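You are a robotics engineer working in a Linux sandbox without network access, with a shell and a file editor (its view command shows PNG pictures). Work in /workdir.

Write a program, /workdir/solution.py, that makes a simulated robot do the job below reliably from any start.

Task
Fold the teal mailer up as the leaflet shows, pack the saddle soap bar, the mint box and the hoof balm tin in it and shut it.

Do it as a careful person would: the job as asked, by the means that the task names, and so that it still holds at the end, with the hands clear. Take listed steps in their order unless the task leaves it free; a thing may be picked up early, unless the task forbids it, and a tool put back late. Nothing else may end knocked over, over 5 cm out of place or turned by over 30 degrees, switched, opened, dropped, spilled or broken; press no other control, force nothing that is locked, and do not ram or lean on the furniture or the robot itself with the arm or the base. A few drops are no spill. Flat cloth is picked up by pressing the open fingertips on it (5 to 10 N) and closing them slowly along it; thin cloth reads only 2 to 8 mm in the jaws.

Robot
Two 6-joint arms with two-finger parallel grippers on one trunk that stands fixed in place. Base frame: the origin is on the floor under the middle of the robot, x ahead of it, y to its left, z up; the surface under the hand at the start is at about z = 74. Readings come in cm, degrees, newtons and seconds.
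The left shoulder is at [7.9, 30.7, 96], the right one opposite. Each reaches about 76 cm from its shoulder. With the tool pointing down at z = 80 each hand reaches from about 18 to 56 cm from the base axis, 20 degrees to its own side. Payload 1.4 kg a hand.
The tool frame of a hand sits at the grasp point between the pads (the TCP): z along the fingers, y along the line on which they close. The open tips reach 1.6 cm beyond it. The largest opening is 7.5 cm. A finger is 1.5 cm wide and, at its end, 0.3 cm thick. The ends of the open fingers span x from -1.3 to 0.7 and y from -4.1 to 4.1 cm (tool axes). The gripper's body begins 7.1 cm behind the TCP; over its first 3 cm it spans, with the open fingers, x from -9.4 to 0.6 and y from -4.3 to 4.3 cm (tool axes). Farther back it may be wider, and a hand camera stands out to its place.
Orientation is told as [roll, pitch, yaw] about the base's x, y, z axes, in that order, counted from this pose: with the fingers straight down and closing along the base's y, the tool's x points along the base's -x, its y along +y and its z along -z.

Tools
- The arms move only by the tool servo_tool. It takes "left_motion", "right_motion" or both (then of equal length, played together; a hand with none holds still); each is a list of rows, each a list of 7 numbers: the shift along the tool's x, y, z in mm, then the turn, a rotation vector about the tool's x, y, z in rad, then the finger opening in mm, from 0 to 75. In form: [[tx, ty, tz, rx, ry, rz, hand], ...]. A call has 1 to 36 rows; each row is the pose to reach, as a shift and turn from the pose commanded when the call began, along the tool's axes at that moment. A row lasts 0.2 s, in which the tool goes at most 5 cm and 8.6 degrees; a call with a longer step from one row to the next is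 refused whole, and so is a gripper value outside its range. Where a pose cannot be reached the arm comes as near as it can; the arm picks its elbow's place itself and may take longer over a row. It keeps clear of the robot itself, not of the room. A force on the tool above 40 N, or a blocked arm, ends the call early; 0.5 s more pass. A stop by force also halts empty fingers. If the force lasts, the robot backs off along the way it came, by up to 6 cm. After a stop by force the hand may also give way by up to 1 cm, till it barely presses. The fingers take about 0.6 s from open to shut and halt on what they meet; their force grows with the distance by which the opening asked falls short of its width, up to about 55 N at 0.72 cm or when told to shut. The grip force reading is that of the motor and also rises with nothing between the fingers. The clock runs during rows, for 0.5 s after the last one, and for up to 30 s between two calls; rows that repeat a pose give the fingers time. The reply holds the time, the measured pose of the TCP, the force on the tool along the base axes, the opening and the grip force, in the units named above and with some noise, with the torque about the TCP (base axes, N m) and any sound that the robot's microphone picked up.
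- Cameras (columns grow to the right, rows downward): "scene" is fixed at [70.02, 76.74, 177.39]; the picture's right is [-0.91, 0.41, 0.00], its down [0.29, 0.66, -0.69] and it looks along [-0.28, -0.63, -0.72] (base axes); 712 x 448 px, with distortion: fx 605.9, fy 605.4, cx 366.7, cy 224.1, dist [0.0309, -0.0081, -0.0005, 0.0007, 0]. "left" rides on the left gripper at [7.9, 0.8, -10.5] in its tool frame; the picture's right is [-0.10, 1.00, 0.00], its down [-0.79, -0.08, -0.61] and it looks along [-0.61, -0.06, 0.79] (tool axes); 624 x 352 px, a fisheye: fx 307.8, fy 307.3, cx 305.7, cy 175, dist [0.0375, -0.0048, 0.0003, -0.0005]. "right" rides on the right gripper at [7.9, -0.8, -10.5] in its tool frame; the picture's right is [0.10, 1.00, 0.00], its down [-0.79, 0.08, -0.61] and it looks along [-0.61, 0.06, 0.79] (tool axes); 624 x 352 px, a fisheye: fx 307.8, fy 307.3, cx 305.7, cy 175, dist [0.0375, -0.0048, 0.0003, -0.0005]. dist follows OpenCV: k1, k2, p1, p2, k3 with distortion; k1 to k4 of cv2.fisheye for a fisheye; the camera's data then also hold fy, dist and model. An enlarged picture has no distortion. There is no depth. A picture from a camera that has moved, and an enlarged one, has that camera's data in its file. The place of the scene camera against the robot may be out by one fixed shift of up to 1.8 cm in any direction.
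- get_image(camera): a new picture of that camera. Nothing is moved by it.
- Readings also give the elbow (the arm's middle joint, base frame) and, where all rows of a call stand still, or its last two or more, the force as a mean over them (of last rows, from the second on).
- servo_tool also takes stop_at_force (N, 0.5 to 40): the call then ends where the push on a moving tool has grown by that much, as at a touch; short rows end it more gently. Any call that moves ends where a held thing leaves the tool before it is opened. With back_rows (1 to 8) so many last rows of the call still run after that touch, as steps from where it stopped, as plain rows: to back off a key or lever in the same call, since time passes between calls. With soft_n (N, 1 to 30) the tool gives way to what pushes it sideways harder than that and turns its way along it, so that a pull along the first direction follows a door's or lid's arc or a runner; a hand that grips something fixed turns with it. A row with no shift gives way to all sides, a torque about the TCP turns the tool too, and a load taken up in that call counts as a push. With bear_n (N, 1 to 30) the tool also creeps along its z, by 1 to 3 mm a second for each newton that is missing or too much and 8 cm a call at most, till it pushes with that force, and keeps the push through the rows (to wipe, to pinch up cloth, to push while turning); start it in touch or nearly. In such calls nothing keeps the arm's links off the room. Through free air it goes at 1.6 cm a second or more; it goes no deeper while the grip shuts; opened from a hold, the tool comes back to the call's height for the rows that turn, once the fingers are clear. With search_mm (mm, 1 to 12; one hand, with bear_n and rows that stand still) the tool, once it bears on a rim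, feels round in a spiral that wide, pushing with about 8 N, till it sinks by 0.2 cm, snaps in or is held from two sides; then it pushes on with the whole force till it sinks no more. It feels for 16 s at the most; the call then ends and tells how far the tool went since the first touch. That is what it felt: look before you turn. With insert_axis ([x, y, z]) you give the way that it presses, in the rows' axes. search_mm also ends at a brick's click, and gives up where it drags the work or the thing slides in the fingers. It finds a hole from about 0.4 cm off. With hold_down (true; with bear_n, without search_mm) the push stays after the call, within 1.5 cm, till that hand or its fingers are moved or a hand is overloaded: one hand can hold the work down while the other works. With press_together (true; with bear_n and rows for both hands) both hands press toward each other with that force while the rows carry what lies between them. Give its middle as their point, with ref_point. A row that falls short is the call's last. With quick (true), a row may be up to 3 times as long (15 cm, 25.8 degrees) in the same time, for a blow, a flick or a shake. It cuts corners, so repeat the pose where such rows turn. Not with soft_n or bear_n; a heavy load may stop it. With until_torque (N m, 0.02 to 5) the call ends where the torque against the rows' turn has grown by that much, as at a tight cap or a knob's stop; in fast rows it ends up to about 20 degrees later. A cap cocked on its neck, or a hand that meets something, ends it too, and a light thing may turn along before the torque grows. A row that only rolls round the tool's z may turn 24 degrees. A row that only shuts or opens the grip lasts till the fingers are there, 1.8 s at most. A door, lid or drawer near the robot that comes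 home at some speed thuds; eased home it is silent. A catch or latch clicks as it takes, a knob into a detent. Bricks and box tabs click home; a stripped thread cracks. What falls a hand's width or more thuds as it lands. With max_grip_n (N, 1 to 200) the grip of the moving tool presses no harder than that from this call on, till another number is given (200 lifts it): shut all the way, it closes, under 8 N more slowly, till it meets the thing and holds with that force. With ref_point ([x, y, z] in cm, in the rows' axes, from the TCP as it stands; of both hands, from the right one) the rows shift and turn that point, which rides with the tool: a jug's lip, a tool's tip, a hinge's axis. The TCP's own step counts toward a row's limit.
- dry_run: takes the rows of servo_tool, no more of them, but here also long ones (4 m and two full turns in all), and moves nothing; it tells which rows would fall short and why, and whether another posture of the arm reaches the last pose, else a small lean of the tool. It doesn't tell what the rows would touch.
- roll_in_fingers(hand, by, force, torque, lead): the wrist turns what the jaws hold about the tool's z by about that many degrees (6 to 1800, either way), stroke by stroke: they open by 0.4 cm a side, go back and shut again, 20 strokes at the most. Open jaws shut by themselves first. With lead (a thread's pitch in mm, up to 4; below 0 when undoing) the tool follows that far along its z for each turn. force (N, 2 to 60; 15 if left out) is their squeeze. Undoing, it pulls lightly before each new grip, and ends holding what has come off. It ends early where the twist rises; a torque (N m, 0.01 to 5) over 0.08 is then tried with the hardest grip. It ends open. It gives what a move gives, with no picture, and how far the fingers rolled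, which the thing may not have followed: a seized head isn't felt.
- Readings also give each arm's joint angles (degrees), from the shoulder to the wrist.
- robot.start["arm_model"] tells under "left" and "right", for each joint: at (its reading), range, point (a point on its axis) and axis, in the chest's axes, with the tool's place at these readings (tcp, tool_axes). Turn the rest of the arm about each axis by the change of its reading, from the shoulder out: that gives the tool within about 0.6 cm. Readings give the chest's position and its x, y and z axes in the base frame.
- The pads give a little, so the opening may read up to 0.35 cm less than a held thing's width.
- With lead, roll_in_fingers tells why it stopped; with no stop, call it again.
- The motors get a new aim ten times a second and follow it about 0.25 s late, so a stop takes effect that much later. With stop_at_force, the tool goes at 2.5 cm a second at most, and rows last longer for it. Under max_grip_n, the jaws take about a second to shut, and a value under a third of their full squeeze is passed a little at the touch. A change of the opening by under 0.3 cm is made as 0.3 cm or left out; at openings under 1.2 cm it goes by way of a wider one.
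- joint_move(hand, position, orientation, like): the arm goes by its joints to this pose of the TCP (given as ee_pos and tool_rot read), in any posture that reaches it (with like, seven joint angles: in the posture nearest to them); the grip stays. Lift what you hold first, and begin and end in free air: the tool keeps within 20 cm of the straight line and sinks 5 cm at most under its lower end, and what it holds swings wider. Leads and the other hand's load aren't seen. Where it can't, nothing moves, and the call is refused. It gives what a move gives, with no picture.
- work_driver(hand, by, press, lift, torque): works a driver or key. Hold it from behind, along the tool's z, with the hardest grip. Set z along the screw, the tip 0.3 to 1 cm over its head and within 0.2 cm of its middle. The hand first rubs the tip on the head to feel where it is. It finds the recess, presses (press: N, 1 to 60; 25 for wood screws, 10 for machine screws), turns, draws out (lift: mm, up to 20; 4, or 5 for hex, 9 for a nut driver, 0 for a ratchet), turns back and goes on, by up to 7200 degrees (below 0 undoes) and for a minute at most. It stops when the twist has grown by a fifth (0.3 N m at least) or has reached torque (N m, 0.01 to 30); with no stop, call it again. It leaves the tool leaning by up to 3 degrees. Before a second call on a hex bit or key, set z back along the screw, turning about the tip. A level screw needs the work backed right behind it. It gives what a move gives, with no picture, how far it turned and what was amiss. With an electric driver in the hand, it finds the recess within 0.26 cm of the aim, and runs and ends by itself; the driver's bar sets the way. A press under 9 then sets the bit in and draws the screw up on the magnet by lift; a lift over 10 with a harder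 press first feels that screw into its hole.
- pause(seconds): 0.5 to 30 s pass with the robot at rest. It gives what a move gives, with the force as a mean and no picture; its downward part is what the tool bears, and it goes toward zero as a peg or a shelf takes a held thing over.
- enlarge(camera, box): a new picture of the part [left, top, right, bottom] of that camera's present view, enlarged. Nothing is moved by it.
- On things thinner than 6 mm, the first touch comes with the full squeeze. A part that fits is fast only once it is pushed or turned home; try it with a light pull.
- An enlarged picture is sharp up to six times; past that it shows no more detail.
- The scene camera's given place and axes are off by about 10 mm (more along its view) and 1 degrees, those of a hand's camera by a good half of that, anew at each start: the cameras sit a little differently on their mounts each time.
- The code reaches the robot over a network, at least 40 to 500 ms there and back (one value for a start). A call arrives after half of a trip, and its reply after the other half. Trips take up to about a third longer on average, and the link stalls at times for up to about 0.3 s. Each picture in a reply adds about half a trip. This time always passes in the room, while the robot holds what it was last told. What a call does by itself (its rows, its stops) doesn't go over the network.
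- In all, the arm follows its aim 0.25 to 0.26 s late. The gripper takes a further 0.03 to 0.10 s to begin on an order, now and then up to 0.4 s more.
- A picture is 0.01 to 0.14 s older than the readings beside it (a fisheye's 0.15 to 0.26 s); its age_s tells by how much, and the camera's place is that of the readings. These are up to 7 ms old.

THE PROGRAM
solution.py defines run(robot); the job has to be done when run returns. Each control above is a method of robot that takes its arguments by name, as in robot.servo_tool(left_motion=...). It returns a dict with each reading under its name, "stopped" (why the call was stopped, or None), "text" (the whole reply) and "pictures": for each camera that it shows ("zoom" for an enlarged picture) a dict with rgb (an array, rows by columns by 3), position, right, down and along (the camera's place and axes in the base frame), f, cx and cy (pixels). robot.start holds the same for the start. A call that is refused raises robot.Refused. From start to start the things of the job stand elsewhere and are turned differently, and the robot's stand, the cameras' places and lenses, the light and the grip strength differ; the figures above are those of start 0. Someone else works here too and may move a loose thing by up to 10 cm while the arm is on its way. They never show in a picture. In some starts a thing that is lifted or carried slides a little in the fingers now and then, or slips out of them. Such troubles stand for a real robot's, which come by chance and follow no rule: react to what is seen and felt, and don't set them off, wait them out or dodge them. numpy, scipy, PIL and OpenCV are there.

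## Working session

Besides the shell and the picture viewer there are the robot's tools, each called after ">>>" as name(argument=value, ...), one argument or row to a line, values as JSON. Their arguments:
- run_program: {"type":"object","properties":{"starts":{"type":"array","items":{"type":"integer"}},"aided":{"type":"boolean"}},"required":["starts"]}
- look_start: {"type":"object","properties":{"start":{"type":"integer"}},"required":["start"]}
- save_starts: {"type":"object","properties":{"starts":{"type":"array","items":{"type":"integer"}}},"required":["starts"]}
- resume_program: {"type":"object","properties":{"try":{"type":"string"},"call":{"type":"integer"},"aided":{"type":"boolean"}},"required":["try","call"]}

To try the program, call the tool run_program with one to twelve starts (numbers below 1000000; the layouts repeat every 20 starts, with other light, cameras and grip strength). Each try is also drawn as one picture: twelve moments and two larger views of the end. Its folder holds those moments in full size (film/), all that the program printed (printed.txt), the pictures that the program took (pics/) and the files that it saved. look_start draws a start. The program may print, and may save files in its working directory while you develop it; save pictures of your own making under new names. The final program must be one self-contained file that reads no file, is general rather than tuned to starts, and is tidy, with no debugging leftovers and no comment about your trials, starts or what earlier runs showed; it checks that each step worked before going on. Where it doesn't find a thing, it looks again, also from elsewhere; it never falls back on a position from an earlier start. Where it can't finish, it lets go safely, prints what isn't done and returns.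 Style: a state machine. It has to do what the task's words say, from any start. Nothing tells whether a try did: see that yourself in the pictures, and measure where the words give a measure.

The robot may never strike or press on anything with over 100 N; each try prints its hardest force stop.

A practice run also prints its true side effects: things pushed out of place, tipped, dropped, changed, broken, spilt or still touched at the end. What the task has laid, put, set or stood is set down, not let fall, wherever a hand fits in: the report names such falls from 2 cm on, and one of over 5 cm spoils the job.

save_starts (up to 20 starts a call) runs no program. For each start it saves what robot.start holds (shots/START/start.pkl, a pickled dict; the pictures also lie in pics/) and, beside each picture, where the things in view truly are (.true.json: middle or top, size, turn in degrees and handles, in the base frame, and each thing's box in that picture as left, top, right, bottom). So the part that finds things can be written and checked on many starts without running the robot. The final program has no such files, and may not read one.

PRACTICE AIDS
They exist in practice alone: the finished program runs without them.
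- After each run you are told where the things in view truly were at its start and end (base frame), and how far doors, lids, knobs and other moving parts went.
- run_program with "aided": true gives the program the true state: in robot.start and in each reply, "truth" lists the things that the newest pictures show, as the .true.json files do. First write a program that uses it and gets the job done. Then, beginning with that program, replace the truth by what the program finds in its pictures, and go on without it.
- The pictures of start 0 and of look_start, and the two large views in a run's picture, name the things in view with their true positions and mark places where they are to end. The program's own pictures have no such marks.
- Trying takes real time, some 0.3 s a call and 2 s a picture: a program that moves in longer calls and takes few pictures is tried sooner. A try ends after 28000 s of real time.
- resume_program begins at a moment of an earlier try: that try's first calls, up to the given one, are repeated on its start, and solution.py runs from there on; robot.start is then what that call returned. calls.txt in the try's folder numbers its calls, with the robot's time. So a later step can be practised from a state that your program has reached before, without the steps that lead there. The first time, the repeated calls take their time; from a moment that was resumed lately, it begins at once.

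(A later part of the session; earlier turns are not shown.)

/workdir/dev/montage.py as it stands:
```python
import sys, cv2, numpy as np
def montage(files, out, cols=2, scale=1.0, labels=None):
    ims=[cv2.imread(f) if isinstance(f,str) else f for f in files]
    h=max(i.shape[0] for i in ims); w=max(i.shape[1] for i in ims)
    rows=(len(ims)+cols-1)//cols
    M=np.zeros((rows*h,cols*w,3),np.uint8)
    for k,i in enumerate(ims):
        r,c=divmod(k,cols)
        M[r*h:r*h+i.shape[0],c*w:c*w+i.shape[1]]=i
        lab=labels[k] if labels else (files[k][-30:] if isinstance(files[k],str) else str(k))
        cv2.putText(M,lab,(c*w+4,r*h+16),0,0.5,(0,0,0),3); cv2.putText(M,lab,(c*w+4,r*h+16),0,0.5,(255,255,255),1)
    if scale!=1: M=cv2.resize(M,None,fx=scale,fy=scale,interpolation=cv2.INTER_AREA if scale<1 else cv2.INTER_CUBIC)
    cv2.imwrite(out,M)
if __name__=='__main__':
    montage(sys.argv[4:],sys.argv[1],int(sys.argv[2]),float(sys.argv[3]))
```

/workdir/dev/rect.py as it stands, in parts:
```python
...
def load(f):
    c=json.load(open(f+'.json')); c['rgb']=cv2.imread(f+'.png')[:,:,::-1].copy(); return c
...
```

>>> run_program(
  starts=[7],
  aided=true,
)

```text
start 7: the program ran to its end; ended at 100 s after 49 calls; force stops 1, the hardest at 42 N; side effects: none; picture: runs/015_start7/film.png
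truly, at the start (base frame, cm): teal mailer middle [38.3, -1.0, 74.1], turned -90.0 degrees; saddle soap bar middle [64.7, 21.2, 74.9], turned -48.0 degrees; teal mailer inside top [38.7, -1.0, 74.3], turned -90.0 degrees; mint box middle [52.5, 30.1, 74.8], turned 78.0 degrees; hoof balm tin middle [36.5, -51.7, 74.9], turned 162.0 degrees; teal mailer right front ear middle [30.0, -12.2, 74.1], turned to -0.0 degrees (shut 90.0, open 0.0); teal mailer right outer wall middle [38.2, -13.5, 74.1], turned to -0.0 degrees (shut 90.0, open 0.0); teal mailer right wall top middle [38.2, -17.0, 74.1], turned to -0.0 degrees (shut 90.0, open 0.0); teal mailer left front ear middle [30.2, 10.3, 74.1], turned to -0.0 degrees (shut 90.0, open 0.0); teal mailer front wall middle [30.0, -1.0, 74.1], turned to 0.0 degrees (shut 90.0, open 0.0); teal mailer right inner wall middle [38.2, -20.4, 74.1], turned to -0.0 degrees (shut 90.0, open 0.0); teal mailer left outer wall middle [38.3, 11.5, 74.1], turned to -0.0 degrees (shut 90.0, open 0.0); teal mailer left wall top middle [38.3, 15.0, 74.1], turned to -0.0 degrees (shut 90.0, open 0.0); teal mailer left inner wall middle [38.4, 18.4, 74.1], turned to -0.0 degrees (shut 90.0, open 0.0); teal mailer right back ear middle [46.4, -12.3, 74.1], turned to 0.0 degrees (shut 90.0, open 0.0); teal mailer left back ear middle [46.5, 10.2, 74.1], turned to 0.0 degrees (shut 90.0, open 0.0)
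truly, at the end (base frame, cm): teal mailer middle [40.8, -3.5, 74.1], turned -111.0 degrees; saddle soap bar middle [64.7, 21.2, 74.9], turned -48.0 degrees; teal mailer inside top [41.2, -3.6, 74.3], turned -111.0 degrees; mint box middle [52.5, 30.1, 74.8], turned 78.0 degrees; hoof balm tin middle [36.5, -51.7, 74.9], turned 162.0 degrees; teal mailer right wall top middle [35.1, -18.4, 74.2], turned to 0.0 degrees (shut 90.0, open 0.0); teal mailer left outer wall middle [45.3, 8.2, 74.2], turned to 0.0 degrees (shut 90.0, open 0.0); teal mailer right outer wall middle [36.3, -15.1, 74.2], turned to 0.0 degrees (shut 90.0, open 0.0); teal mailer right inner wall middle [33.8, -21.6, 74.2], turned to 0.0 degrees (shut 90.0, open 0.0); teal mailer left back ear middle [52.4, 4.1, 74.2], turned to 0.1 degrees (shut 90.0, open 0.0); teal mailer left wall top middle [46.5, 11.5, 74.2], turned to 0.0 degrees (shut 90.0, open 0.0); teal mailer right front ear middle [29.1, -11.1, 74.2], turned to 0.0 degrees (shut 90.0, open 0.0); teal mailer back wall middle [48.6, -6.4, 74.2], turned to 0.0 degrees (shut 90.0, open 0.0); teal mailer left front ear middle [37.2, 10.0, 74.2], turned to 0.0 degrees (shut 90.0, open 0.0); teal mailer right back ear middle [44.4, -16.9, 74.2], turned to 0.0 degrees (shut 90.0, open 0.0); teal mailer left inner wall middle [47.7, 14.6, 74.2], turned to -0.0 degrees (shut 90.0, open 0.0)
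truly, parts that move: teal mailer right front ear turns from 90 (shut) to 0 (open) degrees: -0 at the start, -0 to -0 on the way, 0 at the end; teal mailer right outer wall turns from 90 (shut) to 0 (open) degrees: -0 at the start, -0 to 0.1 on the way, 0 at the end; teal mailer right wall top turns from 90 (shut) to 0 (open) degrees: -0 at the start, -0 to -0 on the way, 0 at the end; teal mailer left front ear turns from 90 (shut) to 0 (open) degrees: -0 at the start, -0 to -0 on the way, 0 at the end; teal mailer front wall turns from 90 (shut) to 0 (open) degrees: 0 at the start, 0 to 0.1 on the way, 0.1 at the end; teal mailer right inner wall turns from 90 (shut) to 0 (open) degrees: -0 at the start, -0 to 0.3 on the way, 0 at the end; teal mailer left outer wall turns from 90 (shut) to 0 (open) degrees: -0 at the start, -0 to 0.1 on the way, 0 at the end; teal mailer left wall top turns from 90 (shut) to 0 (open) degrees: -0 at the start, -0 to -0 on the way, 0 at the end
```

```bash
cd /workdir; cat $(ls -d runs/* | tail -1)/log.txt
```

```text
dragged t=8.3 l tip=[-12.08   2.77   0.29] F=[-1.  -3.2  3.7] dR=[-0.6   0.1  -0.57] g=0.0
dragged t=8.3 r tip=[12.1   2.95  0.3 ] F=[ 1.4 -3.4  3.3] dR=[-0.4  -0.19  0.35] g=0.0
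drag M ([40.8, -1.0, 74.2], -90.0, 0) {}
press t=20.0 l tip=[-0.14  2.58  0.07] F=[ 0.   4.4 19.7] dR=[ 0.44  0.29 -0.49] g=0.0
yaw 1 t=25.4 r tip=[19.21 -5.62 -0.06] F=[-0.2 -5.2  3.4] dR=[-2.   -0.61  0.29] g=0.0
yaw 2 t=27.2 r tip=[19.24 -5.58 -0.04] F=[ 0.2 -6.   1.5] dR=[-2.   -0.6   0.19] g=0.0
yaw 3 t=28.9 r tip=[19.23 -5.52 -0.03] F=[-0.2 -6.2  1.3] dR=[-1.9  -0.6   0.19] g=0.0
yaw 4 t=30.7 r tip=[19.27 -5.11  0.  ] F=[ 0.5 -5.8  1.5] dR=[-1.2  -0.6   0.19] g=0.0
yaw 6 t=32.5 r tip=[19.18 -3.71  0.1 ] F=[ 1.7 -6.7  0.7] dR=[ 1.6  -0.39  0.41] g=0.0
yawed M ([41.4, -1.2, 74.1], -86.0, 0) {}
down t=40.8 r tip=[  2.38 -12.5    0.3 ] F=[0.21 0.09 7.  ] dR=[ 0.5 -0.  -0.3] g=0.0
  push t=43.8 r tip=[ 1.23 -6.03  1.17] F=[ 2.01 -2.85  1.6 ] dR=[10.98  2.46  0.47] g=0.0
  10 t=44.7 r tip=[ 0.93 -5.68  1.42] F=[ 1.5  -1.51 -0.5 ] dR=[11.48  2.86  0.42] g=0.0
  up M ([41.4, -1.2, 74.1], -86.0, 0) {}
  rest M ([41.4, -1.2, 74.1], -86.0, 0) {}
push 90 t=56.4 r tip=[2.41 0.86 0.21] F=[  0.34 -13.76   6.6 ] dR=[-0.18 -2.38  6.19] g=0.0
 t=56.4 l tip=[-0.47  2.91  0.13] F=[ 2.85  4.91 12.7 ] dR=[0.54 0.87 1.7 ] g=0.0
push M ([41.5, -1.2, 74.1], -86.0, 0) {}
  rest M ([41.5, -1.2, 74.1], -86.0, 0) {}
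push 130 t=64.1 r tip=[2.54 0.71 0.16] F=[  1.11 -15.72   7.5 ] dR=[-0.15 -2.65  6.02] g=0.0
 t=64.1 l tip=[-0.47  2.83  0.13] F=[ 2.81  4.41 13.1 ] dR=[0.48 0.79 1.88] g=0.0
push M ([41.5, -1.2, 74.1], -86.0, 0) {}
  rest M ([41.5, -1.2, 74.1], -86.0, 0) {}
push 160 t=74.2 r tip=[3.96 1.09 0.81] F=[  6.55 -18.1   10.7 ] dR=[ 0.79 -3.78  2.8 ] g=0.0
 t=74.2 l tip=[-1.    3.69  0.14] F=[-0.2   5.73 11.3 ] dR=[ 0.75 -0.24  2.57] g=0.0
push M ([42.3, -0.6, 74.1], -86.0, 0) {}
  rest M ([42.3, -0.5, 74.1], -86.0, 0) {}
ear back M ([42.3, -0.5, 74.1], -86.0, 0) {}
  rest M ([42.3, -0.5, 74.1], -86.0, 0) {}
ear back M ([42.3, -0.5, 74.1], -86.0, 0) {}
  rest M ([42.3, -0.5, 74.1], -86.0, 0) {}
STOP stopped in row 6 (right hand): the force on the tool passed its limit at 42 N (the readings are from after the stop) (hand on the other arm); the commanded pose is now the measured one
dragged t=97.1 l tip=[-2.84  3.91  0.36] F=[-3.81 -4.24  5.3 ] dR=[-2.12 -0.01 -2.72] g=0.0
dragged t=97.1 r tip=[16.89 -9.79  0.31] F=[-1.77  0.42  1.8 ] dR=[-2.72  0.12 -0.26] g=0.0
drag M ([40.8, -3.5, 74.1], -111.0, 0) {}
```

```bash
cd /workdir
ls /tmp/*.py /tmp/*.pkl; cat dev/e2.py; for f in /tmp/*.py; do grep -l "lash\|sag" $f; done
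```

```text
/tmp/D.pkl
/tmp/a.py
/tmp/b.py
/tmp/t.py
/tmp/top.py
def run(robot):
    g=Rig(robot); g.scene=robot.start['pictures']['scene']
    rng=np.random.default_rng(1); log=[]; t0=time.time()
    g.move(left=[([35,22,88],R0,0)],right=[([35,-22,88],R0,0)])
    q={h:ik(h,*g.cmd[h])[0] for h in H}; q0={h:q[h].copy() for h in H}
    for k in range(40):
        step=[4,4,1.5,6][k%4]; n=[2,6,3,12][(k//4)%4]; a={}; qp={}
        for h in H:
            tgt=q0[h]+rng.uniform(-1,1,6)*step*[1,.7,.7,1.5,1.5,1.5]
            a[h]=[fk(h,q[h]+(tgt-q[h])*i/n) for i in range(1,n+1)]; qp[h]=q[h]; q[h]=tgt
        g.move(left=a['left'],right=a['right'],v=4.5,w=8)
        r=g.last
        r2=robot.pause(seconds=0.5) if k%4==0 else r
        log.append(dict(qp=qp,q=dict(q),m={h:qread(r,h) for h in H},m2={h:qread(r2,h) for h in H},F={h:r[h+'_contact_force'] for h in H},T={h:r[h+'_torque'] for h in H},n=n))
    print('wall',time.time()-t0)
    pickle.dump(log,open('log.pkl','wb'))
    # views of the flat blank from several postures
    P=[]
    for h,s in (('left',1),('right',-1)):
        for p,R in (([30,s*8,90],R0),([36,s*4,82],rot([1,0,0],-s*30)@R0),([40,s*10,84],rot([0,0,1],-s*60)@R0),([32,s*6,84],rot([0,0,1],-s*45)@rot([0,1,0],-25)@R0),([45,s*5,86],rot([0,1,0],-10)@R0),([45,s*5,86],rot([0,1,0],0)@R0),([45,s*5,86],rot([0,1,0],-10)@R0)):
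            g.move(**{h:[(p,R,0)]}); g.show(h); P.append((h,g.pic(h),{k:v for k,v in g.last.items() if k!='pictures'}))
        g.move(**{h:[([30,s*30,92],R0,0)]})
    pickle.dump(P,open('views.pkl','wb'))
    print('wall',time.time()-t0)
```

```bash
cd /workdir; cat dev/e3.py; head -c 1500 /tmp/t.py; python3 - <<'E'
import pickle
st=pickle.load(open('shots/7/start.pkl','rb'))
print(st.keys()); c=st['pictures']['left']; print({k:v for k,v in c.items() if k!='rgb'})
import json; print(json.dumps(st['arm_model']['right'])[:1500])
for s in range(20):
    st=pickle.load(open(f'shots/{s}/start.pkl','rb')); print(s,st['chest position'],st['left_ee_pos'],st['right_ee_pos'],[ (round(st['pictures'][k]['f']),st['pictures'][k]['rgb'].shape[:2],st['pictures'][k].get('model')) for k in ('left','right')], st['arm_model']['right']['joints'][0]['point'] if 'joints' in st['arm_model']['right'] else '')
E
```

```text
def run(robot):
    g=Rig1(robot); P=[]; out=open('log.txt','w')
    import sys; sys.stdout=out
    g.go(left=[([30,25,92],R0,0)],right=[([30,-25,92],R0,0)],v=2.5,w=4)
    for h,s in (('left',1),('right',-1)):
        for p,R in (([30,s*8,90],R0),([36,s*4,82],rot([1,0,0],-s*30)@R0),([40,s*10,84],rot([0,0,1],-s*60)@R0),([32,s*6,84],rot([0,0,1],-s*45)@rot([0,1,0],-25)@R0),([42,s*5,86],rot([0,1,0],-10)@R0),([42,s*5,86],rot([0,1,0],0)@R0),([42,s*5,86],rot([0,1,0],-10)@R0),([36,s*2,82],rot([0,0,1],s*50)@R0),([36,s*2,82],rot([0,0,1],s*30)@R0),([36,s*8,82],rot([1,0,0],-s*45)@rot([0,0,1],-s*90)@R0),([36,s*8,82],rot([1,0,0],-s*30)@rot([0,0,1],-s*90)@R0),([25,s*8,82],rot([0,1,0],-30)@R0)):
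            g.go(**{h:[(p,R,0)]},v=2.5,w=4.5); g.show(h); g.wait(1.0); g.show(h,'   '); P.append((h,g.pic(h),{k:v for k,v in g.last.items() if k!='pictures'},g.lead[h].copy()))
        g.go(**{h:[([30,s*30,92],R0,0)]},v=2.5,w=4.5)
    pickle.dump(P,open('views.pkl','wb')); out.close(); sys.stdout=sys.__stdout__
import numpy as np, time, pickle
from scipy.spatial.transform import Rotation as Rot
np.set_printoptions(precision=2, suppress=True, linewidth=160)
R0=np.diag([-1.,1,-1])
def rpy2R(r): return Rot.from_euler('xyz',r,degrees=True).as_matrix()@R0
def R2rpy(R): return Rot.from_matrix(R@R0).as_euler('xyz',degrees=True)
def rot(axis,deg):
    a=np.array(axis,float); return Rot.from_rotvec(a/np.linalg.norm(a)*np.radians(deg)).as_matrix()
def unit(v): v=np.array(v,float); return v/np.linalg.norm(v)
def frame(z,x):
    z=unit(z); x=np.array(x,float); x=unit(x-z*(x@z)); return np.stack([x,np.cross(z,x),z],1)
H=('left','right')
class Rig:
    def __init__(s,robot):
        s.r=robot; s.last=robot.start; s.cmd={}; s.g={}
        for h in H: s.sync(h); s.g[h]=s.last[h+'_finger_gap']*10 if s.last[h+'_finger_gap']<7.4 else 75
        s.n=0
    def meas(s,h): return np.array(s.last[h+'_ee_pos']), rpy2R(s.last[h+'_tool_rot'])
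    def sync(s,h): s.cmd[h]=s.meas(h)
    def interp(s,h,wps,v,w):
        p,R=s.cmd[h]; g=s.g[h]; out=[]
        for wp in wps:
            p1=np.array(wp[0],float) if wp[0] is not None else p; R1=wp[1] if len(wp)>1 and wp[1] is not None else R; g1=wp[2] if len(wp)>2 and wp[2] is not None else g
            rv=Rot.from_matrix(R.T@R1).as_rotvec()
            n=int(max(1,np.ceil(np.linalg.norm(p1-p)/v-1e-6),np.ceil(np.degrees(np.linalg.norm(rv))/w-1e-6)))
            for k in range(1,n+1): out.append((p+(p1-p)*k/n,R@Rot.from_rotvec(rv*k/n).as_matrix(),g+(g1-g)*k/n))
     dict_keys(['stopped', 'text', 'time', 'left_ee_pos', 'left_tool_rot', 'left_contact_force', 'left_torque', 'left_finger_gap', 'left_finger_force', 'left_joint angles', 'left_elbow', 'right_ee_pos', 'right_tool_rot', 'right_contact_force', 'right_torque', 'right_finger_gap', 'right_finger_force', 'right_joint angles', 'right_elbow', 'chest position', 'chest axes', 'pictures', 'arm_model'])
{'position': array([ 23.87,  11.19, 107.69]), 'right': array([ 0.1019,  0.9947, -0.0133]), 'down': array([ 0.7863, -0.0724,  0.6136]), 'along': array([ 0.6094, -0.073 , -0.7895]), 'f': 307.8, 'cx': 305.7, 'cy': 175.0, 'fy': 307.3, 'dist': array([ 0.0375, -0.0048,  0.0003, -0.0005]), 'model': 'fisheye', 'age_s': 0.202}
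{"at": [32.1, 17.09, 0.0, 91.39, 71.2, 90.27, 31.41], "range": [[-148.0, 173.0], [-88.0, 118.0], [0.0, 0.0], [2.0, 175.0], [-88.0, 88.0], [2.0, 178.0], [-118.0, 118.0]], "point": [[6.0, -30.0, -4.09], [7.69, -28.94, 0.0], [7.69, -28.94, 0.0], [14.27, -24.81, 25.23], [35.56, -11.45, 23.16], [38.94, -9.33, 15.78], [35.62, -11.44, 12.23]], "axis": [[0.0, 0.0, 1.0], [-0.5314, 0.8471, 0.0], [0.0, 0.0, 0.0], [-0.5314, 0.8471, 0.0], [-0.5314, 0.8471, 0.0], [-0.8471, -0.5314, -0.0055], [0.0071, -0.0011, -1.0]], "slides": [false, false, false, false, false, false, false], "tcp": [31.31, -11.5, -0.9], "tool_axes": [[-0.9999, -0.012, -0.0071], [-0.012, 0.9999, -0.0012], [0.0071, -0.0011, -1.0]]}
0 [-0.0, 0.0, 96.01] [29.62, 40.43, 95.15] [29.75, -25.87, 97.86] [(308, (352, 624), 'fisheye'), (308, (352, 624), 'fisheye')] 
1 [0.01, 0.02, 95.98] [30.71, 12.62, 95.12] [29.99, -14.53, 97.48] [(308, (352, 624), 'fisheye'), (308, (352, 624), 'fisheye')] 
2 [0.02, 0.0, 96.01] [31.55, 29.6, 99.91] [27.07, -1.28, 98.01] [(308, (352, 624), 'fisheye'), (308, (352, 624), 'fisheye')] 
3 [0.0, -0.0, 96.0] [30.52, 13.01, 95.16] [31.36, -10.79, 95.11] [(308, (352, 624), 'fisheye'), (308, (352, 624), 'fisheye')] 
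4 [-0.01, 0.01, 95.99] [35.53, 23.46, 95.02] [31.62, -9.91, 95.13] [(308, (352, 624), 'fisheye'), (308, (352, 624), 'fisheye')] 
5 [0.01, 0.01, 96.0] [25.84, 30.06, 94.9] [27.06, 0.4, 95.18] [(308, (352, 624), 'fisheye'), (308, (352, 624), 'fisheye')] 
6 [0.0, 0.01, 96.01] [29.35, 26.26, 94.96] [27.04, -0.49, 95.18] [(308, (352, 624), 'fisheye'), (308, (352, 624), 'fisheye')] 
7 [0.01, -0.02, 95.99] [31.75, 10.14, 97.2] [31.31, -11.52, 95.09] [(308, (352, 624), 'fisheye'), (308, (352, 624), 'fisheye')] 
8 [0.01, -0.02, 96.01] [30.83, 12.39, 95.13] [30.75, -12.67, 95.02] [(308, (352, 624), 'fisheye'), (308, (352, 624), 'fisheye')] 
9 [0.02, -0.01, 95.98] [29.13, 16.45, 97.74] [31.8, -10.07, 95.11] [(308, (352, 624), 'fisheye'), (308, (352, 624), 'fisheye')] 
10 [0.01, 0.01, 96.01] [24.2, 48.75, 97.87] [26.05, -7.4, 98.8] [(308, (352, 624), 'fisheye'), (308, (352, 624), 'fisheye')] 
11 [0.01, 0.01, 96.01] [33.06, 21.71, 97.27] [26.83, -3.27, 95.15] [(308, (352, 624), 'fisheye'), (308, (352, 624), 'fisheye')] 
12 [-0.01, -0.01, 96.0] [31.87, 9.38, 95.17] [33.59, -20.57, 95.1] [(308, (352, 624), 'fisheye'), (308, (352, 624), 'fisheye')] 
13 [-0.01, -0.01, 96.0] [32.69, 52.24, 95.28] [26.33, -46.15, 100.2] [(308, (352, 624), 'fisheye'), (308, (352, 624), 'fisheye')] 
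14 [0.0, 0.01, 96.01] [34.35, 36.16, 97.1] [27.06, 0.8, 95.17] [(308, (352, 624), 'fisheye'), (308, (352, 624), 'fisheye')] 
15 [-0.0, 0.01, 96.0] [35.08, 18.23, 95.07] [30.75, -12.73, 97.18] [(308, (352, 624), 'fisheye'), (308, (352, 624), 'fisheye')] 
16 [-0.0, -0.01, 96.01] [30.44, 25.18, 95.0] [26.89, -2.54, 95.11] [(308, (352, 624), 'fisheye'), (308, (352, 624), 'fisheye')] 
17 [0.0, 0.0, 95.99] [23.88, 48.94, 97.7] [32.2, -8.57, 95.1] [(308, (352, 624), 'fisheye'), (308, (352, 624), 'fisheye')] 
18 [0.01, -0.01, 96.0] [33.62, 20.83, 98.03] [31.04, -11.85, 95.14] [(308, (352, 624), 'fisheye'), (308, (352, 624), 'fisheye')] 
19 [0.0, 0.01, 96.0] [29.75, 15.13, 99.4] [30.88, -12.14, 99.79] [(308, (352, 624), 'fisheye'), (308, (352, 624), 'fisheye')] 
```

```bash
cd /workdir; python3 dev/montage.py view/a.png 3 1.0 shots/7/pics/000_left.png shots/13/pics/000_right.png shots/3/pics/000_left.png shots/0/pics/000_left.png shots/0/pics/000_right.png shots/14/pics/000_right.png
```

```text
(no output)
```

View /workdir/view/a.png

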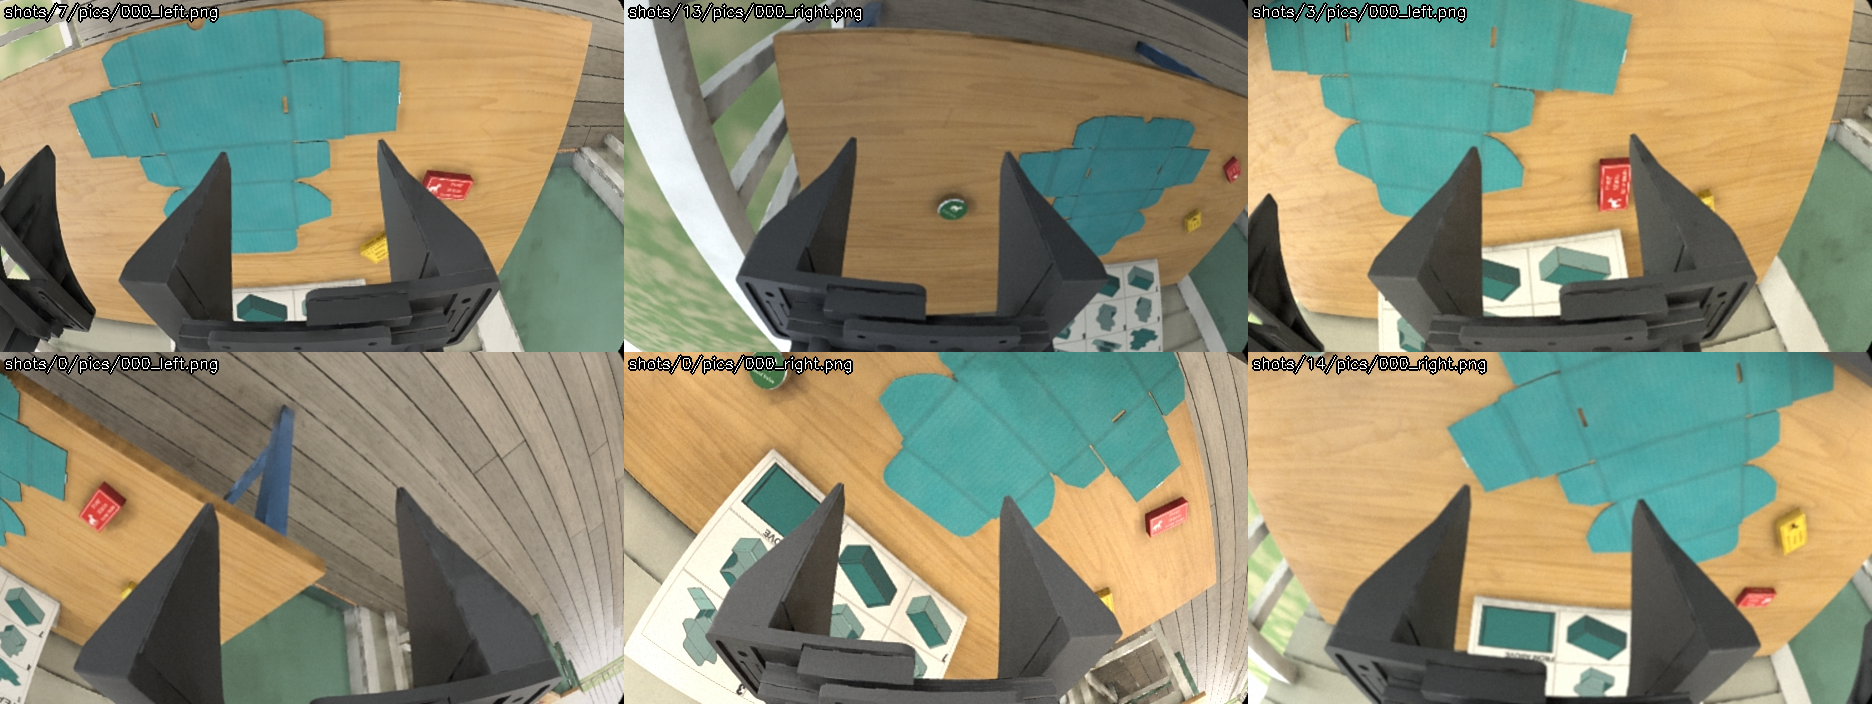

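```bash
cd /workdir; f=($(ls runs/014_start7/pics/*zoom.png)); python3 dev/montage.py view/a.png 2 1.0 ${f[0]} ${f[12]} ${f[13]} ${f[6]}
```

```text
(no output)
```

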